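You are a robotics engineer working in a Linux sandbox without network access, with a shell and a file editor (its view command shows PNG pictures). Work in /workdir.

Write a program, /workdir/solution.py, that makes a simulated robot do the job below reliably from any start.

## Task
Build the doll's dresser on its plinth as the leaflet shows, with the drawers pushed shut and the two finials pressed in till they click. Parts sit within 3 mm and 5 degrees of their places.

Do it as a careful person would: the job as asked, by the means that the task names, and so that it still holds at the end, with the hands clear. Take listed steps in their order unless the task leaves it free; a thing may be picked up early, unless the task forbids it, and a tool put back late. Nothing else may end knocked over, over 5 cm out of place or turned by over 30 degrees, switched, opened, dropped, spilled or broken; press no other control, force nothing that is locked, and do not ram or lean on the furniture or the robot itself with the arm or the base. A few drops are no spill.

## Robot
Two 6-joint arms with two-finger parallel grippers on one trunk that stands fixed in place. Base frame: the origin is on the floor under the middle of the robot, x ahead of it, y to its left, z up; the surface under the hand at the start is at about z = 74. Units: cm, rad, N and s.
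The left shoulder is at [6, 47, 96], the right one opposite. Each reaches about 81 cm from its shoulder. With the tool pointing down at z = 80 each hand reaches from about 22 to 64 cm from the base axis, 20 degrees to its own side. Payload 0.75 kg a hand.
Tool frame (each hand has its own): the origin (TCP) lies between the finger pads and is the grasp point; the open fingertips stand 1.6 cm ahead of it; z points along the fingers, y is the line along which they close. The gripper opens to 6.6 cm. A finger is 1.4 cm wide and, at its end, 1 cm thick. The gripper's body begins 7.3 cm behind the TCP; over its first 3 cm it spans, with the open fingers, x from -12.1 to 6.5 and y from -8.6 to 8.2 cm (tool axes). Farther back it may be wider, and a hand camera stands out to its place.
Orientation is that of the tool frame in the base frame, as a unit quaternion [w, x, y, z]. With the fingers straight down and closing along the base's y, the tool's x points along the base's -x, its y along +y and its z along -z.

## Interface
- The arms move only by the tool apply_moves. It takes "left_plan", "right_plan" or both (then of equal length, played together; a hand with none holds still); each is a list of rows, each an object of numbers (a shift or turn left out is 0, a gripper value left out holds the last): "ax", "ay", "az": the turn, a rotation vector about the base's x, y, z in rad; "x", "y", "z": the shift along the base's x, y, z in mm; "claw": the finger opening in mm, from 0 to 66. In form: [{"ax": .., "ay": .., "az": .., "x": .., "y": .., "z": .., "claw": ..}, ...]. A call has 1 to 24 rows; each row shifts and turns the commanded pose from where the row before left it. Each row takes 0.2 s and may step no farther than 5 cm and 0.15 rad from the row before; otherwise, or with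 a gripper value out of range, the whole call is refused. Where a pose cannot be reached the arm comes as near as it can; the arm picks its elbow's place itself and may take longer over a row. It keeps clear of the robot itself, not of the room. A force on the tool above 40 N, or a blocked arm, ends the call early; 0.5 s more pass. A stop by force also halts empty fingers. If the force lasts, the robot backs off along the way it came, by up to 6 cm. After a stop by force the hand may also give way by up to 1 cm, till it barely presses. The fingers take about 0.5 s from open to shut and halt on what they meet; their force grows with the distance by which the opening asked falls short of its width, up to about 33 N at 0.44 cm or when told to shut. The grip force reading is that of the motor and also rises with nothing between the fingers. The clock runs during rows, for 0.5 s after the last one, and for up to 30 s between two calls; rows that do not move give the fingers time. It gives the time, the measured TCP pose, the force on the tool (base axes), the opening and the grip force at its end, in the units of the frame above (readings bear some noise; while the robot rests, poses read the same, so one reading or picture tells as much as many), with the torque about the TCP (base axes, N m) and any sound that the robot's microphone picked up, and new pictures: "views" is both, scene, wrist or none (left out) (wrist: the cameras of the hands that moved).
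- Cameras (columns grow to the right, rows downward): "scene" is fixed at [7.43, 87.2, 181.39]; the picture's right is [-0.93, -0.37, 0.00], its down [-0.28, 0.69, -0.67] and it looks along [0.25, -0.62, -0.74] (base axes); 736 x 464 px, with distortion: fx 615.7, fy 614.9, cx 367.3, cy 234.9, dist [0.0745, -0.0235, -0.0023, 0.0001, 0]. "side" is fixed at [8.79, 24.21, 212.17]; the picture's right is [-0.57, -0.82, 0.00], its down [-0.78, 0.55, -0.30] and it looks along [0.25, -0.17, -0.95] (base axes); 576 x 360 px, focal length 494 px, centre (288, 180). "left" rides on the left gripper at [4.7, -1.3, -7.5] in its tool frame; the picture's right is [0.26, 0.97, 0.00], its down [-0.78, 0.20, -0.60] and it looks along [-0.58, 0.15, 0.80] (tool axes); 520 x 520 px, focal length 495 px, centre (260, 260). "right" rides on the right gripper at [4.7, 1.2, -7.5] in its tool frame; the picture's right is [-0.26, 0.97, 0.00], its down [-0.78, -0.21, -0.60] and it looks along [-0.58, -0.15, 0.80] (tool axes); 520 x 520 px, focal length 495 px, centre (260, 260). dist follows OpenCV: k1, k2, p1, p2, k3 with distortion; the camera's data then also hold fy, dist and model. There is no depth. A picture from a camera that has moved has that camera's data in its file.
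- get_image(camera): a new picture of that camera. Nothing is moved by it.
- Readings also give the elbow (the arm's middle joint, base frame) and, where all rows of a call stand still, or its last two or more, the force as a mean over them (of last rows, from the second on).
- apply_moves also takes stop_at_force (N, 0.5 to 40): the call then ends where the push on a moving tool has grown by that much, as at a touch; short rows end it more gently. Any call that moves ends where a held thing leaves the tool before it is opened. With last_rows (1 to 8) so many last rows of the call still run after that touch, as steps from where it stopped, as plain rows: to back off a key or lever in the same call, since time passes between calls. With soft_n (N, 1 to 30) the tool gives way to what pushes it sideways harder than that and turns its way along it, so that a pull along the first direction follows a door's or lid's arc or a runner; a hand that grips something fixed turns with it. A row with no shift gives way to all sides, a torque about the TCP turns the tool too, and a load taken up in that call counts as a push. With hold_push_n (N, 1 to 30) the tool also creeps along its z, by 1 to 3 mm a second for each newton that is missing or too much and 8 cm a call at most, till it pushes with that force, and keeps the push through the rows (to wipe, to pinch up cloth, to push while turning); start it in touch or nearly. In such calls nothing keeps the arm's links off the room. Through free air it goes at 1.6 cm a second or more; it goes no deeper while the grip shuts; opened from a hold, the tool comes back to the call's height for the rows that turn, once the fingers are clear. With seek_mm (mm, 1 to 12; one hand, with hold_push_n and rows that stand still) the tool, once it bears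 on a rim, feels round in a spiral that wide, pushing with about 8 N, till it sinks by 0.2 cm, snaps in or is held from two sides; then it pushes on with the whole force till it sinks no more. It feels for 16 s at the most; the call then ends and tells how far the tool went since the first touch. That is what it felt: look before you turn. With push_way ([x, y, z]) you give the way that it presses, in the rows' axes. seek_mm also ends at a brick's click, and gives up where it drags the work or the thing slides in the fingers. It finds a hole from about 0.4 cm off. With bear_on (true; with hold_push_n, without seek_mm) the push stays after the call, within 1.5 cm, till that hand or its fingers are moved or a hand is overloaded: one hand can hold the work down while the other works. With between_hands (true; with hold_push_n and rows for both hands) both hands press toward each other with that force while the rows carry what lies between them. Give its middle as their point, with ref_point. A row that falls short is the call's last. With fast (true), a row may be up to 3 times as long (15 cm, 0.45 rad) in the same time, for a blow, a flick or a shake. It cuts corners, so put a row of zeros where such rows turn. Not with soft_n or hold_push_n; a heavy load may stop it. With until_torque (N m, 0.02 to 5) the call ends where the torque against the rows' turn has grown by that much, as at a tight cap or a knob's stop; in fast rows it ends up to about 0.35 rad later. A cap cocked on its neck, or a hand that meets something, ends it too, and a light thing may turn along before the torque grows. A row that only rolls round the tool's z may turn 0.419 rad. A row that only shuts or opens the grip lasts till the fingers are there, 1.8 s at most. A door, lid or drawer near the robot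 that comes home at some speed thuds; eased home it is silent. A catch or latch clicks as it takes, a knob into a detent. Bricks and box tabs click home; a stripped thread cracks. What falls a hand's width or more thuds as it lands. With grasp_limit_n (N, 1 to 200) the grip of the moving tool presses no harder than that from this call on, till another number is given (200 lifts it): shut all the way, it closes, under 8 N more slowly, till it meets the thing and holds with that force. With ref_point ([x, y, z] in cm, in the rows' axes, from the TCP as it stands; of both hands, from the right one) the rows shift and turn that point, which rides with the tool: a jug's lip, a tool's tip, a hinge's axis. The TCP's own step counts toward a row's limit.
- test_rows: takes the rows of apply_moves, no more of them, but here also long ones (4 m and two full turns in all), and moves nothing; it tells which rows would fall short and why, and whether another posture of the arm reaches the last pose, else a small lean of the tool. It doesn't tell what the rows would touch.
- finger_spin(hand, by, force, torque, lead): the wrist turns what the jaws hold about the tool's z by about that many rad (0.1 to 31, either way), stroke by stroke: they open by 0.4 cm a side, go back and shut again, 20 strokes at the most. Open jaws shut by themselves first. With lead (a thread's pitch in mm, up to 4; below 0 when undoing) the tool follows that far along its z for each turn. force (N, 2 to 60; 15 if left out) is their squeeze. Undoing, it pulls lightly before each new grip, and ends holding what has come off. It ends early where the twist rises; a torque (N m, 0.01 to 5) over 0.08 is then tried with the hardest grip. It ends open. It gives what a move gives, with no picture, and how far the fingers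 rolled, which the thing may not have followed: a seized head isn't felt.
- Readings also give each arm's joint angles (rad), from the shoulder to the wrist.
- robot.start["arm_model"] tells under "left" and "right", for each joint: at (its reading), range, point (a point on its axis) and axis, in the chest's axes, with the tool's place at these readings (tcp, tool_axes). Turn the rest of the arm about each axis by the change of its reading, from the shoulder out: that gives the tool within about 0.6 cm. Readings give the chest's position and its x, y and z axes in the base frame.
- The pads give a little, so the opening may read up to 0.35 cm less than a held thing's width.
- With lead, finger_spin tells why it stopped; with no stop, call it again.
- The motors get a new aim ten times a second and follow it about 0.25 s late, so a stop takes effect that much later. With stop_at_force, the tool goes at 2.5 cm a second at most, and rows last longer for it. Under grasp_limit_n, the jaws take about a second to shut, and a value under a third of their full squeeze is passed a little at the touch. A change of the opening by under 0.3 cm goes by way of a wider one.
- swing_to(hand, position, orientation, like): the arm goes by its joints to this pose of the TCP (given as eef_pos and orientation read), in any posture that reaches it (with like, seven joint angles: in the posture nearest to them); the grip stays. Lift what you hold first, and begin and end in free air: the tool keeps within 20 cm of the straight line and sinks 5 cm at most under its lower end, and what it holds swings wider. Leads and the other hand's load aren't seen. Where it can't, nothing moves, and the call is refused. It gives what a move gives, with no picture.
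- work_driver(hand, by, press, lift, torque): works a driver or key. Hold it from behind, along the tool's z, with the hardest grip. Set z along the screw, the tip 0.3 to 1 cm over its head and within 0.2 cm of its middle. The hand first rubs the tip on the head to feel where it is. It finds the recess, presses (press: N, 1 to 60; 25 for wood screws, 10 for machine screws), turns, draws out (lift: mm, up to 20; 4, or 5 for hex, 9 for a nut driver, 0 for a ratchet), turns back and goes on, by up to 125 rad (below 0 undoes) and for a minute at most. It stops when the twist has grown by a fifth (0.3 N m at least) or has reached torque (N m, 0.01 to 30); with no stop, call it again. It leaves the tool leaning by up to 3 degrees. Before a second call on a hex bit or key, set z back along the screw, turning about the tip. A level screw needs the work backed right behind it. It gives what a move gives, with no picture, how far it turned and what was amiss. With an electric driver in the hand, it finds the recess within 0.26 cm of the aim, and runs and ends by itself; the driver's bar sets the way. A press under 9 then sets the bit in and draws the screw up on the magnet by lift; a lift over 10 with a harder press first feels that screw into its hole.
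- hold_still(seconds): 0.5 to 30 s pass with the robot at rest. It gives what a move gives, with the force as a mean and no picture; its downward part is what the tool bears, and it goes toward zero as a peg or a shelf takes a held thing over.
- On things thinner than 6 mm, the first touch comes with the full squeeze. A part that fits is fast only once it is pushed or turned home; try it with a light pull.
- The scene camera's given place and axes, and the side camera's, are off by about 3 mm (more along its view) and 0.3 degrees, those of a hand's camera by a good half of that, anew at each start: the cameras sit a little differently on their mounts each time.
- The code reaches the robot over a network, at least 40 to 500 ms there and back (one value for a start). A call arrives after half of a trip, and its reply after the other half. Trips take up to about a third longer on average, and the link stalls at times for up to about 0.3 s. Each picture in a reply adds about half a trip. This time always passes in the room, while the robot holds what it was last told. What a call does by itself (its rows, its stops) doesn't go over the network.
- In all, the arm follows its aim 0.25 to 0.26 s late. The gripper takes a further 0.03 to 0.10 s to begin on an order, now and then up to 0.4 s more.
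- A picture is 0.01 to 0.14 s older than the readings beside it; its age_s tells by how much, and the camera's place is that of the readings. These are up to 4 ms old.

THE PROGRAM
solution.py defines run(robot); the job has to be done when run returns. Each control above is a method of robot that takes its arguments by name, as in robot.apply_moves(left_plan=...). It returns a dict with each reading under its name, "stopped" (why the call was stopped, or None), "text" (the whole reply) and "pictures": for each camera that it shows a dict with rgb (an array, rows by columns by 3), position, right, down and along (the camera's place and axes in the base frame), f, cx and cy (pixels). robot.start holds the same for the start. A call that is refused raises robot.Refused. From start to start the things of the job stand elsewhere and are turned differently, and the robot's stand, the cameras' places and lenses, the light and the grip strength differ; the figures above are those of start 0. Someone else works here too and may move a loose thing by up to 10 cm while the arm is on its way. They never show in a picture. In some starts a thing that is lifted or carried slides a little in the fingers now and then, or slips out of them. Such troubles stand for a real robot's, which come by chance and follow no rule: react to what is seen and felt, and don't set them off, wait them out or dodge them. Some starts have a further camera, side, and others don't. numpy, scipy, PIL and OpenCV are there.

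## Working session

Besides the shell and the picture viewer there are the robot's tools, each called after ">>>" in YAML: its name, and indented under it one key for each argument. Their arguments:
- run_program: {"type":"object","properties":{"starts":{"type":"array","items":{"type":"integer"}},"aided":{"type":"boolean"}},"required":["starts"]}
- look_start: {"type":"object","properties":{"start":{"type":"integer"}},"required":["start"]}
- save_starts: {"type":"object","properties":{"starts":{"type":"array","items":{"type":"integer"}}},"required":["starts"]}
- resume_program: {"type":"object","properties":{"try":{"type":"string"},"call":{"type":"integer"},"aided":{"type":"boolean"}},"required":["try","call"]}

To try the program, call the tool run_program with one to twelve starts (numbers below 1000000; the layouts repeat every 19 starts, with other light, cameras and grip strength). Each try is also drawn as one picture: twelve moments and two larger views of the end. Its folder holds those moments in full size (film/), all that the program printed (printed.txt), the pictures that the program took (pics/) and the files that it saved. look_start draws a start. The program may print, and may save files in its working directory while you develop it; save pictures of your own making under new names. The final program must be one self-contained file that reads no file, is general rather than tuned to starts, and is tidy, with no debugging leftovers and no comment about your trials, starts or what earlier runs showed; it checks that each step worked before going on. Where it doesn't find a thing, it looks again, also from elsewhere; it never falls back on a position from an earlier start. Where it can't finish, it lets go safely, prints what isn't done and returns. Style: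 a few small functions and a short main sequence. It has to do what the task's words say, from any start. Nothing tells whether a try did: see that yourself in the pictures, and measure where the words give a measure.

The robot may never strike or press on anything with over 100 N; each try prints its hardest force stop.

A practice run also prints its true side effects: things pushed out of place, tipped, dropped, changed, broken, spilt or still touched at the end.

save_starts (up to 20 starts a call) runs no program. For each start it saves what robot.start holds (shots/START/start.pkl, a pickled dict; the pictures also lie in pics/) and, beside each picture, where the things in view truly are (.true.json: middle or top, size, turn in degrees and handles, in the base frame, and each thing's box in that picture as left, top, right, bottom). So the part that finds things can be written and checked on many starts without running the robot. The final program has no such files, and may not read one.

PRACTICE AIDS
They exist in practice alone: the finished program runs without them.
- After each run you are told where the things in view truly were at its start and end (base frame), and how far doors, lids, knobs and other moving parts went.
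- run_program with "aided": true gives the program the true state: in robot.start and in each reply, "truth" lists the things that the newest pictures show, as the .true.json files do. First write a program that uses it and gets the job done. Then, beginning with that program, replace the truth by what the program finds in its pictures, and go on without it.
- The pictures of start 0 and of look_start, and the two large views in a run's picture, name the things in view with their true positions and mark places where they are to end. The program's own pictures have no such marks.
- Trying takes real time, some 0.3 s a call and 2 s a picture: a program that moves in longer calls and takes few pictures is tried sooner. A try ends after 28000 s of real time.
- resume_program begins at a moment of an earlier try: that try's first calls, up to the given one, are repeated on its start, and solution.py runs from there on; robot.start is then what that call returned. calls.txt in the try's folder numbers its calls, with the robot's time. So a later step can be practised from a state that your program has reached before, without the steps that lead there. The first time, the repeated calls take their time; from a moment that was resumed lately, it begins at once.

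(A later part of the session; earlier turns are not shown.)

```bash
cd /workdir; cat f.sh; ./f.sh 025_start121 221 300 210
```

```text
#!/bin/bash
# f.sh RUN fromcall tocall [width] : compact log between calls
awk -v a=$2 -v b=$3 '{n=substr($1,2)+0} n>=a&&n<=b' runs/$1*/log.txt | grep -v "joints allow" | sed -E 's/ +/ /g; s/changed [^t]*//; s/plate shelf/ps/g; s/rack side/rs/g; s/drawer shelf/ds/g; s/cupboard side/cs/g; s/^\[([0-9]+) [0-9]+s\]/\1/; s/true-est/T/; s/ F \[.*open/ o/; s/; the commanded.*//' | cut -c1-${4:-130}
221 look36 l -0.0 +0.9 -0.6|+0.1 +0.2 -0.0 r +0.1 -0.8 -0.6|-0.1 -0.1 -0.3 all 1363/1483
221 ps 282/351 at [-17.51 -14.8 1.09] [-1.3 -0.3 4.3] T +0.1 +9.0 -0.9 yaw 0 tilt 6
221 === STEP 5 ps
221 take ps at [-17.51 -14.8 1.09] right w2.4 at [ 0. -4.8 0. ] z[ 0. 0.21 -0.98] cam[ 0. -1. -0.2]
224 look37 r -0.0 -0.0 -0.1|-0.1 +0.0 +0.1 all 507/616
224 ps 130/227 at [-17.56 -14.8 1.09] [-1.7 -0. -0.6] T +0.6 +9.0 -0.9 yaw 0 tilt 6
225 r move -4.8 +3.9 -18.9 miss +0.8 +0.4 +0.1|+0.2 -0.1 +0.4 o 3.35/0.1 
226 r move -0.8 +2.2 -14.9 miss -0.6 -0.2 +0.0|+0.0 +0.4 -0.1 o 3.35/0.2 
228 r move -0.0 -0.0 +28.5 miss -0.6 -0.7 -0.2|-0.2 +0.1 -0.1 o 2.3/33.1 
228 hand_over 
230 look38 r +0.3 +0.0 +0.8|+0.0 -0.1 +0.0 all 352/468
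230 ps 105/206 at [-11.96 -9.53 11.94] [ 23.8 51.4 -27.9] T +5.6 +9.3 +0.6 yaw -32 tilt 56
230 take ps at [-11.96 -9.53 11.94] left w0.6 at [-0.9 1.5 0. ] z[1. 0. 0.] cam[ 0. -1. 0.]
233 look39 l -0.1 -0.5 +0.8|-0.2 -0.2 -0.1 r +0.1 -0.0 +0.2|+0.0 +0.0 -0.0 all 1274/1523
233 ps 180/335 at [-11.89 -9.6 11.96] [ 22.8 51.9 -27.3] T +5.9 +10.0 +1.4 yaw -32 tilt 56
233 REFOUND ps 180/335 -> 220/335 by +1.1 +0.1 -0.3|+1.0 +1.4 +0.0 T +6.6 +10.9 +1.4 yaw -32 tilt 56
234 l move +11.6 -5.3 -18.6 miss +2.9 +0.3 +1.7|+0.3 -0.2 +0.0 o 1.58/0.2 
235 l move -2.9 -0.3 -1.7 miss +1.6 +0.3 +3.2|-0.4 -0.2 +0.2 o 1.58/0.1 
236 l move -1.6 -0.3 -3.2 miss +0.4 +0.0 -0.0|+0.1 -0.1 -0.1 o 1.58/0.0 
237 l move +8.8 -3.6 -12.3 miss +0.5 -2.4 -0.1|-0.1 -0.2 +0.1 o 1.58/0.1 
240 r move +5.8 -8.5 +6.1 miss -0.7 -0.8 -1.6|-0.1 -0.0 +0.4 o 3.39/0.2 
241 r move +11.3 -16.2 +11.7 miss -0.7 -0.1 -0.7|+0.0 +0.1 -0.0 o 3.39/0.0 
241 fit_in ps to [ 0.8 0. 12.15]
249 look40 l -1.0 -1.3 +1.4|-0.3 -0.5 -0.3 r +0.2 +0.3 -0.3|+0.0 -0.1 -0.0 all 758/863
249 ps 59/82 togo 3.91 off -37.4 -0.0 +4.1|-0.7 -1.4 -1.9 T +1.4 +13.0 -0.6 yaw 0 tilt 1
249 pass_gate 2.4
250 l move +9.1 -0.5 -2.8 miss +0.3 -0.1 +0.2|-0.4 +0.4 +0.3 o 0.5/33.5 
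251 l move +8.2 +0.1 -0.2 miss +0.1 -1.3 -0.5|-0.1 +0.1 -0.1 o 0.5/32.9 
253 look41 l -0.0 -0.0 +0.1|-0.0 -0.0 +0.0 r -0.1 +0.1 -0.0|+0.0 +0.1 -0.0 all 757/826
253 ps 61/82 togo 2.26 off -19.6 +1.3 +0.3|-0.5 +0.2 -3.2 T +1.6 +10.7 -0.8 yaw 2 tilt 1
254 l move +2.7 -2.2 +0.4 miss -0.1 -0.6 +0.5|+0.1 -0.0 +0.1 o 0.5/33.5 
256 look42 l -0.1 -0.0 -0.3|+0.0 +0.1 +0.0 r -0.0 +0.1 +0.1|+0.0 +0.0 +0.0 all 721/818
256 ps 59/83 togo 1.81 off -16.6 +0.6 +0.8|-0.1 +0.2 -1.4 T +0.6 +9.4 -0.3 yaw 5 tilt 1
256 mate rs [ 0.8 -6.2 13.4] 56/78 off +0.3 -0.9 -0.1|+1.2 +0.7 +0.0 T -0.3 -2.1 +0.1 yaw 0 tilt 4
256 pass_gate 1.2
257 l move +1.1 -1.1 +0.1 miss +1.5 -0.2 +0.6|+0.0 +0.0 +0.3 o 0.5/33.4 
259 l move +7.0 +0.2 -0.6 miss -1.1 -1.4 +1.2|+0.2 +0.0 -0.2 o 0.5/33.3 
261 look43 l +0.6 +1.1 -0.6|+0.0 +0.1 +0.1 r -0.1 -0.0 -0.1|-0.0 -0.1 +0.0 all 625/730
261 ps 53/78 togo 1.06 off -7.0 -0.2 +1.4|+0.5 +0.1 +1.6 T -0.0 +8.2 +0.1 yaw 6 tilt 2
261 mate worktop [0. 0. 8.9] 374/401 off +1.1 -1.2 +0.5|+0.5 +0.1 -0.5 T -0.1 -0.8 -0.5 yaw -1 tilt 1
261 mate rs [ 0.8 -6.2 13.4] 48/74 off +1.3 -0.1 +0.1|+0.8 +1.1 -0.0 T -1.3 -3.9 -0.1 yaw -1 tilt 3
261 mate rs [ 0.8 6.2 13.4] 9/20 off +2.1 -2.1 +0.2|-0.7 +0.5 +0.0 T +3.9 -0.9 +1.8 yaw -1 tilt 6
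261 REFOUND rs 9/20 -> 31/38 by +3.5 +0.4 +1.4|+1.1 +6.0 +0.2 T +0.4 -1.3 +0.4 yaw -1 tilt 6
262 l move -10.6 +0.7 -0.6 miss +2.8 +0.7 +2.2|+0.0 -0.3 +0.0 o 0.5/33.2 
264 look44 l +0.7 +1.3 -1.6|-0.4 +0.3 +0.1 r +0.2 -0.4 -0.7|+0.0 +0.0 -0.0 all 555/727 MISSED rs 10/81 MISSED rs 4/32
264 ps 46/68 togo 1.08 off -13.8 +2.6 +1.5|-0.1 -0.2 +2.3 T -1.2 +6.4 +2.0 yaw 5 tilt 1
264 mate worktop [0. 0. 8.9] 338/370 off -4.4 +0.3 +0.1|-0.5 -4.9 -1.5 T -0.6 -2.3 +1.9 yaw -1 tilt 5
264 mate cs [-0.35 -6.2 4.9 ] 10/11 off -2.4 +1.4 -1.2|-0.4 -3.3 +0.0 T -1.1 -2.4 +3.2 yaw 0 tilt 5
264 mate cs [-0.35 6.2 4.9 ] 7/13 off -1.7 -0.0 -1.2|-0.0 -2.9 +0.0 T +0.2 -1.0 +2.2 yaw 0 tilt 3
264 mate rs [ 0.8 -6.2 13.4] 10/81 off -6.1 -0.1 -0.5|-0.1 -3.0 -0.0 T -4.9 -2.9 +3.5 yaw -2 tilt 3
264 mate rs [ 0.8 6.2 13.4] 4/32 off -6.0 -0.6 -0.6|-0.2 -3.0 +0.0 T +2.0 -1.4 +4.6 yaw -1 tilt 1
264 REFOUND rs 10/81 -> 47/77 by -2.1 +2.9 +1.3|-0.7 +1.2 -0.4 T -2.8 -5.8 +2.2 yaw -2 tilt 3
265 l move -8.0 -1.8 -1.0 miss +2.7 +2.0 +3.1|-0.3 -0.2 +0.1 o 0.5/32.9 
266 l move -2.7 -2.0 -3.1 miss +3.1 +0.6 +2.9|-0.1 -0.3 +0.4 o 0.5/32.8 
267 l move -3.1 -0.6 -2.9 miss +0.9 +0.7 +3.2|-0.4 -0.4 +0.0 o 0.5/32.6 
268 l move -0.9 -0.7 -3.2 miss +2.0 +0.5 +2.3|-0.1 -0.2 +0.0 o 0.45/32.6 
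270 l move +6.5 -0.5 -2.3 miss +0.5 +0.2 -0.1|+0.2 -0.1 +0.1 o 0.48/33.0 
272 look45 l +0.7 +0.8 -0.4|-0.1 +0.1 +0.0 r +0.3 +0.0 -0.4|+0.1 +0.0 -0.0 all 617/759 MISSED rs 2/32
272 ps 44/73 togo 0.83 off -12.4 +1.6 +0.1|-0.1 -0.5 +1.3 T -1.6 +4.4 +2.4 yaw 3 tilt 1
272 mate worktop [0. 0. 8.9] 378/407 off -4.2 -2.1 -0.5|-0.4 -3.9 -0.8 T -0.8 -2.9 +2.5 yaw -1 tilt 4
272 mate cs [-0.35 -6.2 4.9 ] 11/11 off -1.9 -0.0 -1.3|+0.0 -3.2 -0.0 T -1.6 -3.0 +3.3 yaw 0 tilt 5
272 mate cs [-0.35 6.2 4.9 ] 7/15 off -1.8 +0.1 -1.2|-0.0 -3.2 +0.0 T +0.3 -3.1 +2.2 yaw 0 tilt 4
272 mate rs [ 0.8 -6.2 13.4] 42/74 off -7.7 +1.9 -0.3|-0.5 -3.0 -0.1 T -3.3 -7.9 +2.3 yaw -1 tilt 4
272 mate rs [ 0.8 6.2 13.4] 2/32 off -6.3 -2.1 -0.6|-0.8 -3.4 -0.0 T +2.3 -2.9 +3.6 yaw -1 tilt 1
272 REFOUND ps 44/73 -> 52/61 by -6.1 +0.4 +2.2|+0.3 +0.4 -0.2 T -3.5 -1.8 +2.7 yaw 3 tilt 1
272 MISHAP in pass_gate the ps has shifted in the fingers
272 MISHAP in fit_in the ps has shifted in the fingers
272 PRINT Trying again: the ps has shifted in the fingers.
272 recover 
273 l move -25.5 +0.0 +0.0 miss +1.3 +1.5 +2.3|+0.3 -0.4 +0.3 o 0.48/33.2 
274 l move +0.0 +0.0 +0.0 miss -0.4 -0.5 +0.4|+0.0 -0.1 -0.1 o 0.48/32.5 
274 study_hold 
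277 look46 l +0.3 -0.5 -1.3|+0.0 +0.2 -0.2 r -0.1 -0.0 +1.1|+0.0 +0.1 +0.0 all 517/1105 MISSED plinth 3/38 MISSED worktop 130/472 MISSED rs 4/39 MISSED rs 5/76
277 ps 76/144 togo 3.69 off -36.5 +8.2 +1.7|+1.0 -1.0 +0.6 T -2.5 -1.2 +3.8 yaw 3 tilt 2
277 mate worktop [0. 0. 8.9] 130/472 off -0.1 -1.8 +0.1|-0.2 -1.1 +0.1 T -21.9 -0.2 +3.9 yaw 2 tilt 14
277 inspect 
277 view_closely [0. 0. 6.7] 0
279 look47 r -0.9 -0.3 -0.3|-0.1 -0.2 +0.1 all 301/841 MISSED worktop 45/255 MISSED cs 8/35 MISSED rs 15/152 MISSED rs 3/41
279 ps 63/150 togo 4.16 off -37.7 +10.5 +2.6|+1.5 -1.1 +4.2 T -2.3 -3.5 +2.9 yaw 3 tilt 2
279 mate cs [-0.35 -6.2 4.9 ] 8/35 off -0.0 +2.1 +0.0|+0.2 +0.0 +0.1 T -9.5 -3.1 +4.0 yaw 1 tilt 14
279 search ['cs', 'rs', 'worktop'] -> [] clues [[-0.4, -6.0, 2.9], [0.1, 0.0, 5.3], [0.8, -6.3, 8.0], [0.8, 6.3, 8.0], [-0.0, -4.7, 3.4]]
279 lay_down [-10. 23. 2.05] [[-0.0, -0.9, -0.5], [0.0, -0.5, 0.9], [-1.0, 0.0, 0.0]]
282 look48 l -2.6 -1.7 +0.2|-0.1 +0.6 -0.5 all 137/154
282 ps 45/58 at [-10.32 22.73 5.66] [-88. 53.2 92.1] T +2.2 -0.3 +1.4 yaw 119 tilt 89
283 l move +3.3 +2.9 -31.1 miss -0.2 +0.8 +3.5|-0.2 +0.1 +0.1 o 0.48/32.5 
284 l move +0.2 -0.8 -10.0 miss +1.2 +1.3 +5.2|-0.1 -0.1 +0.1 o 0.48/33.0 
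284 let_go 
286 l move +0.3 +0.1 +12.0 miss +0.4 -0.4 -0.6|-0.1 -0.2 -0.0 o 1.55/0.0 
287 l move +0.4 +0.2 +23.0 miss -1.1 +0.1 -2.0|+0.1 +0.2 -0.0 o 1.55/0.0 
287 view_closely [-0. -4.7 3.4] 0
292 look49 l +0.3 -0.8 +1.9|+0.2 -0.4 -0.5 r +0.2 -0.1 -0.3|+0.0 -0.1 -0.1 all 705/1134 MISSED plinth 60/307 MISSED cs 5/69
292 ps 0/0 at [-9.87 23.13 2.05] [-88.8 53.5 92.9] T +0.7 -1.3 +6.5 yaw 119 tilt 90
292 search ['cs', 'rs', 'worktop'] -> ['cs [-9.64 -5.98 1.56] [-65. -63. 13.] T +0.4 -0.2 +0.4 yaw -38 tilt 90', 'worktop [-1.05 -1.22 1.72] [ -0. -0. -28.] true-est -152.5 +23.2 -8.2 yaw -8 tilt 177'] clues [[
292 view_closely [0.8 6.3 8. ] 35
297 look50 l -0.9 -0.1 -0.6|-0.0 +0.2 -0.1 r +0.3 -0.8 +0.8|+0.3 -0.0 +0.1 all 860/1289 MISSED plinth 13/102 MISSED cs 8/158
297 ps 17/23 at [-10.07 22.9 2.04] [-85.5 56.5 89.8] T +2.7 +1.0 +6.6 yaw 119 tilt 90
297 search ['rs'] -> [] clues [[0.1, 0.0, 5.3], [0.8, -6.3, 8.0]]
297 view_closely [ 0.8 -6.3 8. ] -35
```

```bash
cd /workdir; ./f.sh 025_start124 207 262 190
```

```text
207 look37 l +0.3 -0.2 -0.1|+0.0 -0.1 -0.0 r +0.1 -0.0 +0.1|+0.0 -0.0 +0.0 all 1131/1248
207 rs 132/143 togo -0.03 off -0.3 +0.2 -0.0|+0.2 -0.4 +0.2 T -0.7 -0.2 +0.0 yaw 0 tilt 0
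207 shove ps at [-17.5 -18.2 1.1]
210 look38 r -1.5 -0.9 -0.0|-0.3 +0.4 -0.1 all 273/318
210 ps 68/68 at [-17.53 -18.19 1.1 ] [-0.3 0. -0. ] T +0.3 -0.1 -0.0 yaw 0 tilt 0
211 r move +1.0 +0.7 -30.1 miss -0.3 +1.4 +0.3|+0.1 +0.0 +0.1 o 0.0/25.8 
212 r move +0.3 +49.6 -0.3 miss -0.6 -0.5 -0.6|-0.2 +0.2 +0.2 o 0.0/25.9 
213 r move +0.6 -10.5 +30.6 miss -0.3 +0.6 -1.1|-0.1 -0.2 +0.2 o 0.0/26.3 
213 view_closely [-17.5 -14.2 1.1] 0
217 look39 l -1.0 +2.1 -0.7|+0.3 +0.3 -0.0 r +0.1 +0.4 -0.1|+0.2 +0.0 -0.1 all 1257/1380
217 ps 279/366 at [-17.52 -14.41 1.08] [-1.4 -0.3 2.6] T +0.2 +6.1 -0.8 yaw 0 tilt 6
217 === STEP 5 ps
217 take ps at [-17.52 -14.41 1.08] left w2.4 at [0. 0. 0.] z[ 0. -0.31 -0.95] cam[ 0. 1. -0.3]
220 look40 l +1.1 -0.2 -0.2|-0.2 -0.2 +0.0 all 615/668
220 ps 162/179 at [-17.54 -14.38 1.11] [-1.7 0.1 0.6] T +0.4 +5.8 -1.1 yaw 0 tilt 6
221 l move -1.0 -6.2 -20.4 miss +0.8 -0.9 +2.0|-0.4 -0.2 +0.1 o 3.4/0.1 
222 l move -0.8 +0.9 -2.0 miss -0.1 -0.6 +1.7|-0.1 +0.0 -0.2 o 3.4/0.0 
223 l move +0.2 -4.5 -15.8 miss +0.4 -0.0 +0.4|+0.0 -0.1 -0.2 o 3.4/0.1 
225 l move -0.0 +0.0 +28.8 miss +0.9 -0.0 +0.5|+0.0 -0.3 -0.1 o 2.29/33.3 
225 fit_in ps to [ 0.8 0. 12.15]
230 look41 l +0.3 +0.6 +1.6|+0.1 -0.0 -0.0 r +0.6 -0.3 +0.8|-0.0 +0.0 -0.1 all 784/846
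230 ps 206/225 togo 3.64 off -36.4 +3.7 +2.3|-4.7 -0.4 +0.1 T -0.6 +0.3 -0.8 yaw 0 tilt 5
230 pass_gate 2.4
231 l move +8.6 -4.4 -1.8 miss -0.8 -0.3 +1.2|+0.2 +0.2 +0.1 o 2.29/33.5 
232 l move +0.8 +0.3 -1.2 miss -0.1 +0.7 +0.5|-0.2 -0.2 -0.1 o 2.29/32.9 
233 l move +0.1 -0.7 -0.5 miss -1.0 -0.2 -0.1|+0.2 +0.1 -0.0 o 2.29/32.8 
234 l move +9.5 +0.2 +0.1 miss +0.2 +0.1 +0.0|+0.1 +0.3 +0.1 o 2.29/33.6 
236 look42 l -0.1 -0.6 +0.1|-0.0 +0.0 -0.1 r -0.3 +0.2 -0.1|-0.0 -0.0 +0.1 all 972/1065
236 ps 166/195 togo 1.87 off -19.3 -0.0 +0.5|-0.3 +0.3 -0.1 T -0.7 +0.0 +0.0 yaw 0 tilt 1
236 pass_gate 1.2
237 l move +3.2 -0.1 -0.0 miss -0.2 +0.4 +0.6|+0.1 -0.1 -0.1 o 2.29/33.1 
239 l move +8.7 -0.4 -0.6 miss +0.1 -1.5 +9.1|-0.6 -0.6 -0.0 o 2.29/33.4 
241 look43 l -0.6 -0.5 -0.3|+0.0 +0.0 +0.1 r +0.3 +0.2 +0.2|+0.0 -0.1 -0.0 all 708/902 MISSED rs 33/163
241 ps 115/139 togo 0.94 off -8.1 -1.3 +9.3|-0.6 -0.5 +0.0 T +0.1 +0.3 +0.2 yaw 0 tilt 0
241 mate rs [ 0.8 -6.2 13.4] 33/163 off +1.5 -0.8 +0.1|+0.9 +0.8 +0.0 T +0.5 -0.2 +7.9 yaw 1 tilt 12
242 l move -10.5 +1.2 -8.8 miss -0.7 -1.0 +6.8|-0.5 -0.4 -0.2 o 2.29/33.5 
244 look44 l +0.6 +0.0 +0.0|-0.0 -0.1 +0.0 r -0.1 +0.0 -0.1|+0.0 -0.0 +0.0 all 859/1104 MISSED finial 0/22 MISSED rs 7/144
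244 ps 159/194 togo 1.82 off -18.7 -1.4 +7.3|-0.4 -0.5 -0.2 T -0.3 +0.4 +0.2 yaw 0 tilt 0
245 l move +2.8 +1.1 -7.0 miss -2.1 -2.9 +6.7|-0.6 -0.3 -0.4 o 2.29/32.8 
246 l move +2.1 +2.9 -6.7 miss -0.7 -3.7 +6.4|-0.7 -0.4 -0.1 o 2.29/32.8 
246 MISHAP in pass_gate the left arm does not get there
246 MISHAP in fit_in the left arm does not get there
246 PRINT Trying again: the left arm does not get there.
246 recover 
248 l move -19.3 +0.0 +0.0 miss +1.6 +0.7 -1.1|-0.1 +0.1 +0.1 o 2.29/32.7 
249 l move -0.0 -0.0 +0.0 miss +0.5 -0.6 +0.5|-0.2 -0.2 +0.0 o 2.29/33.2 
249 study_hold 
253 look45 l -0.2 +0.3 -0.1|-0.0 +0.1 -0.1 r -0.1 -0.1 -1.5|-0.5 -0.5 +0.1 all 1012/1269 MISSED rs 7/40 MISSED finial 0/22 MISSED rs 37/113
253 ps 237/269 togo 3.43 off -34.2 -3.7 +6.6|-0.3 -0.6 +0.0 T +0.2 -0.3 -0.1 yaw 0 tilt 0
253 mate cs [-0.35 6.2 4.9 ] 37/45 off +0.1 -0.5 +0.0|+1.5 +0.3 +0.4 T -0.6 -0.5 -0.0 yaw 0 tilt 2
253 mate rs [ 0.8 6.2 13.4] 7/40 off +0.0 -0.5 -0.0|-2.2 -0.4 +0.0 T -29.0 -3.5 +8.0 yaw 1 tilt 11
253 mate worktop [0. 0. 8.9] 363/429 off +0.1 -2.0 +0.3|-0.2 -0.2 -0.1 T -0.1 -0.0 -0.3 yaw 0 tilt 0
253 mate rs [ 0.8 -6.2 13.4] 37/113 off +0.1 -3.2 +0.0|+0.1 +0.1 +0.1 T -29.1 -0.8 +8.0 yaw 0 tilt 9
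253 inspect 
253 view_closely [0. 0. 6.7] 0
255 look46 r -0.2 -0.9 -0.3|+0.1 +0.2 -0.0 all 586/751 MISSED rs 14/85
255 ps 69/102 togo 3.43 off -34.1 -3.4 +6.4|-0.1 -0.7 +0.2 T +0.1 -0.6 +0.1 yaw 0 tilt 0
255 mate rs [ 0.8 -6.2 13.4] 14/85 off +0.2 -1.1 +0.1|-2.4 -0.5 +0.0 T -28.2 -2.9 +7.9 yaw 0 tilt 6
255 search ['rs'] -> [] clues [[0.8, -6.3, 8.0]]
255 lay_down [-8. 16. 2.63] [[0.5, -0.8, 0.2], [0.9, 0.5, -0.1], [0.0, 0.2, 1.0]]
256 !! apply_moves None ['heard: thud'] 
258 look47 l +0.6 +0.2 +0.2|-0.0 -0.2 +0.1 all 195/217
258 ps 153/175 at [-8.02 16. 6.19] [12.7 6.9 60. ] T +0.2 -0.0 -0.9 yaw 60 tilt 14
259 l move +0.3 -0.1 -30.7 miss -1.8 -3.1 +2.6|-0.5 -0.3 -0.3 o 2.29/33.2 
260 l move +1.8 +3.1 -9.1 miss -0.5 -3.3 +4.8|-0.1 -0.0 -0.3 o 2.29/32.8 
260 let_go 
262 l move +0.1 -0.1 +12.0 miss -0.3 +0.9 -1.9|+0.5 +0.5 +0.0 o 3.37/0.0 
```

```bash
cd /workdir; ./f.sh 025_start125 272 345 190
```

```text
272 r move +0.0 -0.0 +22.6 miss +0.3 +0.4 +0.5|+0.1 -0.2 -0.1 o 1.27/32.3 
272 DROP finial [0.28 0.2 2.78]
274 PRINT Trying again: the right arm stopped: injected drop.
274 recover 
274 view_closely [ 3.7 -26.8 2. ] 0
281 look48 l +1.2 -0.0 -0.3|-0.6 +0.3 +0.1 r +0.8 +0.6 -0.5|-0.2 -0.2 +0.0 all 276/298
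281 search ['finial'] -> ['finial [ 3.64 -26.85 0.82] [-57. 72. 36.] T -0.4 +0.5 -1.2 yaw 63 tilt 90'] clues []
281 take finial at [ 3.64 -26.85 0.82] right w1.4 at [0. 0. 0.3] z[0.93 0.34 0.1 ] cam[ 0.1 0. -1. ]
283 look49 r +0.4 +0.3 +0.1|+0.1 +0.2 +0.1 all 125/129
283 finial 76/76 at [ 3.64 -26.87 0.82] [-58.2 71.4 37.1] T -0.4 +0.7 -1.2 yaw 63 tilt 90
284 r move +0.5 +1.3 -21.9 miss -0.9 -0.1 -0.8|-0.1 +0.3 -0.0 o 2.42/0.0 
285 r move +0.5 +2.0 -14.1 miss -1.6 -1.4 +0.4|-0.3 +0.7 -0.0 o 2.38/0.1 
287 r move +0.0 -0.0 +33.6 miss +2.5 +1.7 +0.9|+0.3 -0.3 +0.3 o 1.27/32.7 
287 fit_in finial to [ 0.8 -4. 19.16]
294 look50 l -3.6 -0.3 -1.5|+0.6 -0.2 -0.9 r -0.2 -0.9 +1.7|+0.5 -0.1 -0.2 all 476/519
294 finial 41/47 togo 2.42 off -0.1 +1.0 +24.5|+0.2 +0.5 +0.1 T -0.9 -0.0 -0.1 yaw -74 tilt 0
294 pass_gate 0.85
295 r move +0.9 -1.0 -12.3 miss +0.9 -0.4 -0.7|-0.2 -0.1 -0.1 o 1.27/33.2 
296 r move -0.9 +0.4 +0.7 miss +0.2 -1.2 -1.4|-0.0 -0.2 -0.1 o 1.27/33.2 
297 r move -0.2 +1.2 +1.4 miss +0.0 +1.0 +3.7|+0.4 -0.4 +0.1 o 1.27/33.2 
298 r move -0.0 -1.0 -3.7 miss -0.9 -0.7 -3.9|-0.2 +0.6 +0.3 o 1.27/32.5 
299 r move +0.9 +0.7 +3.9 miss -0.4 -0.4 -1.1|-0.2 -0.2 -0.0 o 1.27/33.5 
300 r move +0.4 +0.4 -7.4 miss -0.5 -0.5 +1.6|-0.2 -0.1 -0.0 o 1.27/32.7 
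302 look51 l +0.2 +0.1 -0.1|-0.0 +0.1 -0.0 r -1.4 +0.6 -0.6|-0.0 -0.1 +0.3 all 575/634
302 finial 28/29 togo 0.53 off -0.3 +0.0 +5.6|-0.2 +0.1 +0.2 T -0.7 -0.0 -0.2 yaw -74 tilt 1
303 r move +0.3 +0.0 -6.5 miss -0.3 -0.8 +2.6|+0.0 +0.1 +0.0 o 1.27/32.6 
304 !! apply_moves None ['heard: snap'] 
304 r move +0.3 +0.8 -2.6 miss +0.4 -1.3 +1.6|+0.7 +0.4 -0.4 o 1.27/33.2 push 2.0
304 let_go 
306 r move -11.9 +0.1 -1.3 miss -0.7 -0.2 +0.1|-0.2 +0.2 +0.1 o 2.37/0.1 
307 r move -22.9 +0.1 -2.5 miss -0.5 -0.2 -0.9|-0.2 -0.0 +0.1 o 2.37/0.0 
307 seat 
309 look52 l +0.3 +0.1 +0.3|-0.0 +0.0 +0.0 r +0.3 -0.8 -3.2|-0.2 +0.3 -0.1 all 232/685 MISSED rs 17/90 MISSED rs 5/39 MISSED finial 0/41 MISSED cornice 104/349 MISSED finial 1/50
309 finial 1/50 togo 0.05 off -0.0 -0.0 +0.5|+0.0 -0.0 -0.0 T -12.0 -4.0 +0.9 yaw -75 tilt 7
309 view_closely [ 0.8 -4. 19.2] 0
314 look53 l +4.4 -0.4 +2.5|-0.3 +0.8 -0.0 r +3.8 -0.2 +4.8|+0.4 +0.4 +0.4 all 1135/1477 MISSED finial 1/52 MISSED finial 5/44
314 finial 5/44 togo 0.04 off -0.1 +0.6 +0.5|-0.1 -0.0 -0.0 T -11.9 -4.6 +0.9 yaw -75 tilt 7
314 mate rs [ 0.8 -6.2 13.4] 39/80 off -0.4 +1.3 +0.1|-2.0 -0.2 +0.0 T -5.6 -3.3 +0.9 yaw 0 tilt 7
314 mate cornice [ 0.8 0. 17.9] 428/507 off -5.9 -3.6 -0.8|-1.2 -6.0 -0.5 T -4.1 -0.4 +1.8 yaw 0 tilt 7
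314 search ['finial'] -> ['finial [-0.07 -4.34 19.3 ] [ 8. -2. -151.] T -3.3 -0.6 -0.0 yaw -75 tilt 7'] clues [[0.8, -3.9, 11.5]]
314 MISHAP in seat the finial is not in its joints
314 PRINT Trying again: the finial is not in its joints.
314 recover 
317 inspect 
317 view_closely [0. 0. 9.6] 0
321 look54 l +0.8 -1.9 +1.6|-0.8 +1.0 -0.5 r -4.8 +1.0 -3.5|-1.1 +2.3 +1.0 all 1876/2269 MISSED finial 6/56
321 search ['finial'] -> [] clues [[0.8, -3.9, 11.5], [0.8, 4.3, 11.5]]
321 view_closely [ 0.8 4.3 11.5] 0
325 look55 l +0.5 +1.3 -0.5|+0.2 +0.1 -0.0 r +0.8 -0.2 +1.5|+0.1 +0.1 -0.0 all 1768/2050
325 search ['finial'] -> ['finial [ 0.1 3.62 19.29] [ 5. -4. -112.] T -5.0 -80.2 +0.1 yaw -75 tilt 7'] clues [[0.8, -3.9, 11.5]]
325 take finial at [ 0.1 3.62 19.29] right w1.4 at [0. 0. 0.6] z[-0.87 0. -0.5 ] cam[ 0.5 -0. -0.9]
328 look56 r +4.1 -0.9 -2.3|+0.3 +0.7 -0.6 all 274/320 MISSED back panel 10/30
328 finial 45/51 at [ 0.38 3.3 19.29] [ 4.6 -4.3 -111.8] T -7.8 -77.0 +0.1 yaw -75 tilt 7
328 mate cornice [ 0.8 0. 17.9] 218/222 off -1.1 -2.4 -0.1|+0.4 -4.9 -0.0 T -8.9 -1.6 +1.1 yaw 0 tilt 7
329 r move +6.8 +11.4 -7.7 miss -0.5 +0.2 +0.4|-0.2 -0.1 -0.1 o 2.43/0.1 
330 r move +6.1 +11.8 -7.6 miss +0.3 +0.9 +0.4|+0.1 -0.1 +0.3 o 2.43/0.0 
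332 r move +0.0 +0.0 +22.0 miss -0.8 +0.6 +0.1|+0.2 +0.2 +0.2 o 1.25/33.4 
332 lay_down [ -9. -30. 0.7] [[0.0, 0.5, -0.9], [-0.0, 0.9, 0.5], [1.0, 0.0, 0.0]]
335 look57 r -5.8 +4.7 -1.9|+0.2 +0.7 +2.2 all 166/218
335 finial 53/85 at [ -9.42 -29.61 3.93] [-21.9 -87.1 -21.7] T +12.2 +25.1 +72.7 yaw -28 tilt 90
336 r move +4.3 -3.5 -27.5 miss +3.5 +10.2 +6.0|+0.8 -0.8 +0.9 o 1.28/33.6 
337 !! apply_moves None ['heard: pop'] 
337 r move -3.5 -10.2 -12.5 miss +0.7 +4.8 +4.1|+0.2 -0.6 +0.5 o 1.27/33.0 
337 let_go 
339 r move -5.4 +3.0 +10.3 miss -1.1 -1.3 -2.4|-0.3 +0.1 -0.4 o 2.35/0.1 
340 r move -10.3 +5.9 +19.7 miss -0.3 -1.1 -2.5|+0.2 +0.2 -0.6 o 2.35/0.1 
340 take finial at [-0.07 -4.34 19.3 ] left w1.4 at [0. 0. 0.3] z[ 0.07 0.4 -0.91] cam[0.2 0.9 0.4]
343 look58 l -3.7 -0.8 +0.4|+0.2 -1.0 +0.8 all 412/678 MISSED cornice 37/253 MISSED finial 4/45
343 finial 4/45 togo 0.16 off -9.3 -3.7 +1.4|+7.7 -1.6 -151.1 T -58.7 -177.3 -171.0 yaw 231 tilt 141
343 mate cornice [ 0.8 0. 17.9] 37/253 off +1.9 -1.3 +0.0|+0.2 +0.3 -1.3 T -78.9 -260.7 -151.0 yaw 156 tilt 141
343 search ['finial'] -> [] clues [[-0.1, -4.4, 11.6]]
343 MISHAP in take the finial is not where it was
343 PRINT Trying again: the finial is not where it was.
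343 === STEP 6 finial
343 recover 
```

```bash
cd /workdir; grep -n "!!" runs/025_start118/log.txt | cut -c1-260; grep -E "take|lay_down|hand_over|fit_in|search|DROP" runs/025_start118/log.txt | cut -c1-220 | head -50
```

```text
20:[18 94s]    !! apply_moves None ['heard: thud'] 
221:[188 965s]    !! apply_moves stopped in row 6 (left hand): the force on the tool passed its limit at 59 N (the readings are from after the stop); the commanded pose is now the measured one ['stopped in row 6 (left hand): the force on the tool passed its li
294:[241 1158s]    !! apply_moves None ["left hand out of reach, approached as far as the arm can: row 16 (row 16: the arm would meet the robot's body; short by 0.3 cm and 0.035 rad)"] 
[0 0s] DROPS [0, 1, 2, 3, 4, 5] SHOVES []
[4 6s]      search ['blue drawer', 'red drawer'] -> ['red drawer [-9.44 18.1   1.54] [-0.  0. 90.] true-est +0.4 +0.0 -0.4 yaw 90 tilt 0'] clues []
[7 36s]      search ['blue drawer', 'red drawer'] -> ['blue drawer [-17.63 -30.97   1.51] [-0.  1. -0.] true-est +1.3 +1.7 -0.1 yaw 0 tilt 0', 'blue drawer [ -8.69 -30.96   1.52] [-0.  1. -0.] true-est +1.9 +1.6 -0.2 yaw
[9 63s]      search ['red drawer'] -> ['red drawer [-16.86   3.11   1.53] [ -1.   0. 130.] true-est -0.4 -0.1 -0.3 yaw 130 tilt 0'] clues []
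[9 63s] take cupboard side at [-16.35  21.9    4.6 ] left w0.6 at [0.  0.  2.3] z[ 0.  0. -1.] cam[-1.  0. -0.]
[15 85s] fit_in cupboard side to [-0.35 -6.2   4.9 ]
[17 92s] DROP cupboard side [ 2.94 -0.75  5.45]
[25 120s]    MISHAP in fit_in the cupboard side has slipped out of the fingers
[29 128s]      search ['cupboard side'] -> [] clues []
[33 146s]      search ['cupboard side'] -> [] clues []
[37 169s]      search ['cupboard side'] -> [] clues []
[39 188s]      search ['cupboard side'] -> [] clues []
[41 201s]      search ['cupboard side'] -> [] clues []
[43 212s]      search ['cupboard side'] -> [] clues []
[45 222s]      search ['cupboard side'] -> [] clues []
[47 234s]      search ['cupboard side'] -> [] clues []
[49 245s]      search ['cupboard side'] -> [] clues []
[51 257s]      search ['cupboard side'] -> [] clues []
[53 269s]      search ['cupboard side'] -> [] clues []
[55 282s]      search ['cupboard side'] -> [] clues []
[57 293s]      search ['cupboard side'] -> [] clues []
[59 307s]      search ['cupboard side'] -> [] clues []
[61 319s]      search ['cupboard side'] -> [] clues []
[61 319s] take cupboard side at [-16.35  12.5    4.6 ] left w0.6 at [0.  0.  2.3] z[ 0.31  0.   -0.95] cam[1.  0.  0.3]
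[69 357s] fit_in cupboard side to [-0.35 -6.2   4.9 ]
[88 398s]      search ['cupboard side'] -> [] clues [[-18.9, 23.7, 5.8]]
[92 416s]      search ['cupboard side'] -> [] clues []
[96 440s]      search ['cupboard side'] -> [] clues []
[100 465s]      search ['cupboard side'] -> [] clues []
[102 487s]      search ['cupboard side'] -> [] clues []
[104 500s]      search ['cupboard side'] -> [] clues []
[106 511s]      search ['cupboard side'] -> [] clues []
[108 524s]      search ['cupboard side'] -> [] clues []
[110 536s]      search ['cupboard side'] -> [] clues []
[112 548s]      search ['cupboard side'] -> [] clues []
[114 561s]      search ['cupboard side'] -> [] clues []
[116 574s]      search ['cupboard side'] -> [] clues []
[118 586s]      search ['cupboard side'] -> [] clues []
[120 600s]      search ['cupboard side'] -> [] clues []
[122 612s]      search ['cupboard side'] -> [] clues []
[122 612s] take cupboard side at [-16.35  17.2    4.6 ] left w0.6 at [0.  0.  2.3] z[ 0.21  0.   -0.98] cam[1.  0.  0.2]
[130 647s] fit_in cupboard side to [-0.35  0.    4.9 ]
[132 654s] DROP cupboard side [ 1.04 -0.62  3.99]
[139 680s]    MISHAP in fit_in the cupboard side has slipped out of the fingers
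[144 690s]      search ['cupboard side'] -> [] clues []
[148 713s]      search ['cupboard side'] -> [] clues []
[152 738s]      search ['cupboard side'] -> [] clues []
[154 758s]      search ['cupboard side'] -> [] clues [[-13.7, 16.6, 5.6]]
[158 773s]      search ['cupboard side'] -> ['cupboard side [-13.67  16.54   5.49] [ 0. 20.  1.] true-est +0.7 -0.4 +0.1 yaw 1 tilt 20'] clues []
[162 807s]      search ['cupboard side'] -> [] clues []
```

```bash
cd /workdir; ./f.sh 025_start118 178 206 240; sed -n '236,242p' runs/025_start124/calls.txt | cut -c1-250; grep -E "^\[(237|239|242|245|246|248) " runs/025_start124/log.txt | cut -c1-160
```

```text
178 look52 l +0.6 -0.6 -0.1|-0.1 -0.1 +0.0 all 402/435
178 search ['cs'] -> [] clues []
178 look_down_on -18 -26
180 look53 r -0.3 -0.7 -1.0|-0.1 -0.0 -0.1 all 895/928
180 search ['cs'] -> [] clues []
180 look_down_on -18 0
182 look54 l -0.2 +0.9 -0.8|+0.3 -0.0 -0.1 all 584/601
182 search ['cs'] -> [] clues []
182 look_down_on 6 0
184 look55 l +0.4 +0.4 +0.6|+0.0 -0.3 -0.0 all 461/473
184 search ['cs'] -> [] clues []
184 look_down_on -4 38
186 look56 l +0.8 +0.7 +1.7|-0.2 -0.3 +0.1 all 348/373
186 search ['cs'] -> [] clues [[9.8, 46.7, 1.1]]
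186 view_closely [ 9.8 46.7 1.1] 0
187 MISHAP in view_closely no view for the right camera
187 view_closely [ 9.8 46.7 1.1] -35
188 !! apply_moves stopped in row 6 (left hand): the force on the tool passed its limit at 59 N (the readings are from after the stop)
188 MISHAP in travel the left arm stopped: stopped in row 6 (left hand): the force on the tool passed its limit at 59 N (the readings are from after the stop)
188 MISHAP in view_closely the left arm stopped: stopped in row 6 (left hand): the force on the tool passed its limit at 59 N (the readings are from after the stop)
188 view_closely [ 9.8 46.7 1.1] 35
190 MISHAP in view_closely no view for the right camera
190 look_down_on -4 -38
192 look57 r +0.2 +0.5 +1.2|+0.1 -0.1 +0.1 all 504/515
192 search ['cs'] -> [] clues []
192 take cs at [-13.67 16.54 5.49] left w0.6 at [0. 0. 2.3] z[-0.21 0. -0.98] cam[-1. 0. 0.2]
195 look58 l -0.3 +0.9 -0.3|+0.2 -0.1 +0.1 all 381/386
195 cs 66/68 at [-13.69 16.52 5.48] [ 0.2 20.4 0.9] T +0.9 -0.2 +0.2 yaw 1 tilt 20
196 l move -10.3 -0.1 -18.0 miss +1.1 +0.9 +1.4|-0.1 -0.4 -0.1 o 1.62/0.0 
197 l move -9.1 -0.9 -14.1 miss +0.4 +0.2 +0.6|-0.1 -0.2 -0.1 o 1.62/0.2 
199 l move +0.0 -0.0 +24.9 miss -0.2 +0.3 -0.2|+0.1 +0.1 +0.0 o 0.54/25.4 
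199 fit_in cs to [-0.35 0. 4.9 ]
204 look59 l +0.2 +0.3 -1.5|-0.1 +0.3 -0.2 r +0.7 -0.6 -2.0|-0.2 -0.1 -0.1 all 624/700
204 cs 62/119 togo 1.86 off +1.9 -0.5 +18.7|+0.3 -2.0 -0.6 T +1.6 +0.5 -5.7 yaw 0 tilt 4
204 REFOUND cs 62/119 -> 104/114 by -2.8 +0.6 +5.4|+0.4 -1.5 -0.3 T +0.0 -0.1 +0.2 yaw 0 tilt 4
204 MISHAP in fit_in the cs has shifted in the fingers
204 PRINT Trying again: the cs has shifted in the fingers.
204 recover 
236 705.4 s get_image
237 710.4 s apply_moves
238 715.7 s apply_moves
239 721.1 s apply_moves
240 721.2 s get_image
241 721.3 s get_image
242 727.1 s apply_moves
[237 710s]        l move +3.2 -0.1 -0.0 miss -0.2 +0.4 +0.6|+0.1 -0.1 -0.1 F [-16.5, 13.3, -2.3] open 2.29/33.1 
[239 721s]        l move +8.7 -0.4 -0.6 miss +0.1 -1.5 +9.1|-0.6 -0.6 -0.0 F [13.4, -13.0, 4.8] open 2.29/33.4 
[242 727s]        l move -10.5 +1.2 -8.8 miss -0.7 -1.0 +6.8|-0.5 -0.4 -0.2 F [12.0, -10.2, 1.8] open 2.29/33.5 
[245 733s]        l move +2.8 +1.1 -7.0 miss -2.1 -2.9 +6.7|-0.6 -0.3 -0.4 F [-16.0, 13.2, 0.6] open 2.29/32.8 
[246 736s]        l move +2.1 +2.9 -6.7 miss -0.7 -3.7 +6.4|-0.7 -0.4 -0.1 F [7.2, -8.1, 8.1] open 2.29/32.8 
[246 736s]    MISHAP in pass_gate the left arm does not get there
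[246 736s]    MISHAP in fit_in the left arm does not get there
[246 736s] PRINT Trying again: the left arm does not get there.
[246 736s] recover 
[248 739s]        l move -19.3 +0.0 +0.0 miss +1.6 +0.7 -1.1|-0.1 +0.1 +0.1 F [16.2, -14.2, 0.6] open 2.29/32.7 
```

```bash
cd /workdir; ./f.sh 025_start120 59 160 170 | grep -v " move " | head -70; echo ...; ./f.sh 025_start120 225 260 170
```

```text
59 DROP cs [ 4.89 -3.52 3.94]
61 MISHAP in travel the left arm stopped: injected drop
66 MISHAP in fit_in the cs has slipped out of the fingers
66 PRINT Trying again: the cs has slipped out of the fingers.
66 recover 
66 view_closely [-0.4 -0.1 4.3] 0
70 look10 l +0.6 +0.9 -0.3|-0.1 -0.2 +0.1 r +0.0 -0.3 -0.0|-0.3 -0.1 -0.1 all 1227/1288
70 search ['cs'] -> [] clues []
70 view_closely [-0.4 -0.1 4.3] -35
74 look11 l -0.1 -0.1 -0.2|-0.0 -0.0 +0.1 r +0.2 +0.3 -0.4|+0.0 -0.0 -0.0 all 1241/1334
74 search ['cs'] -> [] clues []
74 view_closely [-0.4 -0.1 4.3] 35
78 look12 l +0.8 -0.1 +0.8|+0.2 -0.1 +0.0 r +0.1 +0.4 -0.0|-0.2 +0.0 +0.0 all 1152/1287
78 search ['cs'] -> ['cs [-11.41 18.37 4.41] [1. 0. 1.] T +0.1 +0.3 -0.1 yaw 0 tilt 0'] clues []
78 take cs at [-11.41 18.37 4.41] left w0.6 at [0. 0. 2.3] z[ 0.21 0. -0.98] cam[1. 0. 0.2]
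81 look13 l +0.2 -0.7 +0.3|-0.0 +0.3 -0.0 all 84/88
81 cs 74/78 at [-11.43 18.4 4.41] [ 0.6 0.3 -0.5] T +0.3 -0.0 -0.1 yaw 0 tilt 0
85 fit_in cs to [-0.35 0. 4.9 ]
90 look14 l +0.6 +0.3 -0.5|-0.2 +0.0 +0.1 r -1.1 -0.2 +0.3|+0.2 +0.3 +0.0 all 1251/1335
90 cs 94/125 togo 2.14 off -1.6 +0.0 +21.5|+0.3 -0.1 +0.3 T +0.1 -0.0 -0.5 yaw 0 tilt 0
90 pass_gate 0.9
94 look15 l -0.3 -0.3 +0.2|-0.0 -0.0 -0.0 r -0.1 -0.2 -0.4|-0.0 +0.1 +0.0 all 1194/1361 MISSED cs 26/94
94 cs 91/120 togo 1.41 off +3.1 -0.3 +14.2|-0.2 +2.3 -0.5 T +0.4 -0.7 -0.2 yaw -1 tilt 3
94 search ['cs'] -> ['cs [-4.16 -3.42 1.88] [ -31. -106. 110.] T +0.6 +0.2 +0.2 yaw 131 tilt 87'] clues [[-3.7, -3.0, 0.8]]
97 look16 l +0.1 +0.0 +0.0|-0.0 -0.0 -0.0 r +0.1 +0.1 +0.2|+0.0 -0.0 +0.0 all 1222/1312
97 cs 95/125 togo 1.48 off +0.9 +0.2 +15.0|-0.3 +0.2 -0.1 T -0.4 -0.2 +0.0 yaw 0 tilt 1
104 look17 l +0.1 +0.0 -0.0|-0.0 -0.0 +0.0 r -0.0 +0.1 +0.2|+0.0 -0.1 +0.0 all 1228/1320
104 cs 96/123 togo 1.41 off +0.9 +0.2 +14.2|+0.1 +2.8 -0.2 T -0.4 -0.2 -0.2 yaw 0 tilt 4
107 look18 l -0.3 +0.2 +0.3|+0.0 +0.1 -0.0 r +0.1 -0.0 -0.1|-0.0 -0.0 -0.0 all 1249/1332
107 cs 106/127 togo 1.46 off -0.7 -0.0 +14.8|-0.2 +0.7 +0.1 T +0.2 +0.0 +0.2 yaw 0 tilt 1
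113 look19 l -0.1 -0.2 -0.3|-0.1 +0.1 +0.0 r -0.1 -0.0 -0.1|-0.0 -0.0 +0.0 all 1211/1285
113 cs 106/124 togo 1.40 off +1.9 -1.1 +14.2|-0.4 +2.3 -0.1 T -0.4 +0.1 -0.2 yaw 0 tilt 3
116 look20 l +0.1 +0.2 +0.3|+0.0 -0.0 -0.1 r +0.0 -0.0 -0.1|-0.0 +0.0 +0.0 all 1149/1242
116 cs 107/125 togo 1.47 off -0.9 -0.7 +14.8|-0.3 +1.1 +0.1 T +0.4 -0.3 +0.2 yaw 0 tilt 1
122 look21 l -0.3 -0.2 +0.1|-0.0 +0.1 -0.0 r -0.0 +0.1 +0.1|+0.0 +0.0 -0.0 all 1120/1205
122 cs 102/119 togo 1.41 off +1.5 -1.5 +14.2|-0.3 +2.3 -0.5 T +0.0 -0.5 -0.2 yaw -1 tilt 2
125 look22 l +0.2 -0.0 +0.1|-0.1 +0.0 -0.0 r +0.1 +0.0 -0.1|+0.0 +0.0 -0.0 all 1088/1178
125 cs 107/121 togo 1.47 off -0.3 -1.0 +14.9|-0.3 +0.7 +0.2 T -0.2 -0.0 +0.1 yaw 0 tilt 1
129 look23 l -0.2 -0.3 +0.1|-0.1 +0.0 -0.1 r +0.1 +0.1 +0.2|+0.0 -0.0 -0.0 all 1060/1152
129 cs 103/119 togo 1.43 off +0.7 +0.2 +14.5|-0.2 +1.5 -0.3 T -0.2 -0.2 +0.5 yaw 0 tilt 1
132 look24 l +0.1 +0.4 +0.2|+0.0 +0.0 -0.0 r +0.1 -0.0 -0.1|-0.0 +0.0 -0.0 all 1019/1138
132 cs 99/118 togo 1.49 off -0.7 +0.1 +15.1|+0.0 +0.2 +0.1 T +0.2 -0.1 -0.1 yaw 0 tilt 0
136 look25 l +0.0 -0.4 +0.1|-0.1 -0.0 -0.0 r -0.1 +0.1 +0.1|+0.0 -0.0 +0.0 all 1022/1106
136 cs 102/117 togo 1.45 off +2.9 -0.8 +14.7|-0.3 +1.0 -0.2 T +0.6 -0.2 +0.3 yaw 0 tilt 1
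139 look26 l +0.1 +0.0 -0.0|-0.0 -0.0 -0.0 r +0.1 +0.0 -0.0|-0.0 +0.0 -0.0 all 1032/1126
139 cs 101/118 togo 1.48 off +1.5 -0.3 +15.0|-0.2 +0.3 +0.1 T -0.0 -0.7 -0.0 yaw 0 tilt 0
145 look27 l -0.2 +0.1 -0.2|-0.0 +0.0 +0.0 r -0.2 -0.1 -0.2|-0.0 +0.0 +0.0 all 936/1057
145 cs 103/118 togo 1.44 off +1.3 -0.8 +14.5|+0.0 +2.3 -0.3 T +0.2 -0.2 -0.5 yaw -1 tilt 2
148 look28 l +0.1 -0.0 +0.3|-0.0 -0.0 -0.0 r +0.0 -0.1 -0.1|-0.0 +0.0 -0.0 all 948/1049
148 cs 102/117 togo 1.49 off -0.3 -0.7 +15.1|-0.3 +0.2 +0.0 T -0.2 -0.3 -0.1 yaw 0 tilt 0
148 MISHAP in pass_gate the cs does not go in
148 MISHAP in fit_in the cs does not go in
148 PRINT Trying again: the cs does not go in.
148 recover 
151 study_hold 
154 look29 l +0.1 +0.1 -0.0|-0.1 -0.1 +0.1 r +1.0 -0.8 +0.6|-0.2 -0.1 +0.1 all 663/811 MISSED cs 33/109
154 cs 81/103 at [-0.66 -0.06 9.33] [-0.4 1.3 0.8] T +0.6 -0.4 -0.3 yaw 1 tilt 1
154 search ['cs'] -> ['cs [-3.94 -3.77 1.39] [ -50. -119. 109.] T +0.4 -0.3 +0.1 yaw 270 tilt 99'] clues [[-3.7, -3.0, 0.8], [-4.2, -4.3, 1.1]]
154 fit_in cs to [-0.35 0. 4.9 ]
158 look30 l -0.2 -0.1 -0.2|+0.0 +0.0 -0.0 r -1.2 +0.3 -0.6|+0.0 +0.0 -0.1 all 929/1077
158 cs 106/122 togo 1.76 off -1.3 +0.2 +17.8|-0.2 -0.1 +0.0 T -0.2 -0.2 +0.2 yaw 0 tilt 0
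158 pass_gate 0.9
...
226 look47 l -0.0 -0.3 -0.2|+0.0 -0.0 +0.0 r +0.1 +0.0 +0.1|+0.0 -0.1 -0.0 all 689/813
226 cs 77/95 togo 0.60 off +0.5 -0.1 +6.0|+0.1 -0.2 -0.1 T -0.0 +0.1 +0.0 yaw 0 tilt 0
227 l move -0.2 +0.2 -5.0 miss +0.9 -0.8 +5.1|-0.1 -0.7 -0.1 o 0.57/29.2 
229 look48 l -0.1 -0.1 -0.3|+0.0 -0.0 -0.0 r -0.1 +0.0 -0.0|-0.0 -0.0 -0.0 all 694/815
229 cs 82/98 togo 0.58 off +0.8 -0.6 +5.8|+0.3 +0.3 -0.2 T +0.7 -0.4 +0.2 yaw 0 tilt 1
230 l move -1.0 +0.7 -7.0 miss +1.5 -0.5 +6.9|+0.3 -0.8 -0.1 o 0.57/29.2 
230 let_go 
232 l move -10.0 -0.1 +6.7 miss -1.0 -0.1 -2.3|+0.3 +0.1 +0.1 o 1.55/0.1 
233 l move -19.1 -0.2 +12.8 miss -1.0 -0.4 -3.3|+0.4 +0.1 +0.0 o 1.55/0.1 
233 seat 
235 look49 l -0.0 +0.2 -0.1|-0.2 +0.0 +0.1 r +0.1 -0.1 -0.3|-0.0 +0.0 +0.0 all 964/1069
235 cs 89/137 togo 0.10 off -0.2 -0.3 +1.2|-0.1 +1.1 -0.3 T +0.7 +0.3 -1.2 yaw -1 tilt 0
235 === STEP 2 cs
235 take cs at [-4.53 -4.13 1.13] left w4.5 at [ 0. -0.4 -1.5] z[0. 0.99 0.1 ] cam[ 0. -0.1 1. ]
239 look50 l +1.5 +0.3 +0.0|-0.0 -0.3 -0.1 all 439/450
239 cs 144/144 at [-4.56 -4.23 1.12] [ -38.4 -126.6 119.9] T -0.4 -0.7 +0.8 yaw 270 tilt 95
240 MISHAP in take the left arm was held up
240 PRINT Trying again: the left arm was held up.
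240 recover 
243 l move -3.4 +1.3 +11.4 miss +0.1 -0.1 -4.3|-0.0 +0.6 +0.2 o 6.39/0.2 
244 l move -6.2 +2.4 +22.0 miss +0.9 -0.8 -3.9|-0.3 +0.3 -0.1 o 6.39/0.1 
244 take cs at [-4.56 -4.23 1.12] left w4.5 at [ 0. -0.4 -1.5] z[0. 0.99 0.1 ] cam[ 0. -0.1 1. ]
246 look51 l -0.2 -0.0 -0.0|+0.0 +0.0 -0.0 all 453/471
246 cs 148/150 at [-4.56 -4.23 1.12] [ -38.4 -126.6 119.9] T -0.4 -0.7 +0.8 yaw 270 tilt 95
247 l move +4.1 -1.4 -19.5 miss +8.3 -1.5 +12.2|-1.3 -1.6 +0.4 o 5.41/0.0 
247 MISHAP in take the left arm does not get there
247 PRINT Trying again: the left arm does not get there.
247 recover 
250 l move -3.5 +1.4 +11.4 miss -0.6 -0.1 -4.5|+0.0 +0.7 +0.2 o 6.38/0.1 
251 l move -6.4 +2.7 +21.9 miss +0.4 -1.0 -3.8|-0.2 +0.4 +0.0 o 6.38/0.0 
254 take cs at [-4.56 -4.23 1.12] left w4.5 at [ 0. -0.4 -1.5] z[0. 0.99 0.1 ] cam[ 0. -0.1 1. ]
256 look52 l +0.3 +0.1 +0.0|-0.0 -0.1 -0.1 all 417/434
256 cs 148/151 at [-4.56 -4.22 1.12] [ -38.5 -126.6 119.9] T -0.4 -0.8 +0.8 yaw 270 tilt 95
257 l move +4.5 -1.6 -16.7 miss +8.3 -1.7 +12.1|-0.7 -1.6 -0.2 o 5.4/0.0 
257 MISHAP in take the left arm does not get there
257 PRINT Trying again: the left arm does not get there.
257 recover 
260 l move -3.5 +1.4 +11.4 miss -0.8 -0.2 -4.0|-0.1 +0.5 -0.0 o 6.37/0.0 
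```

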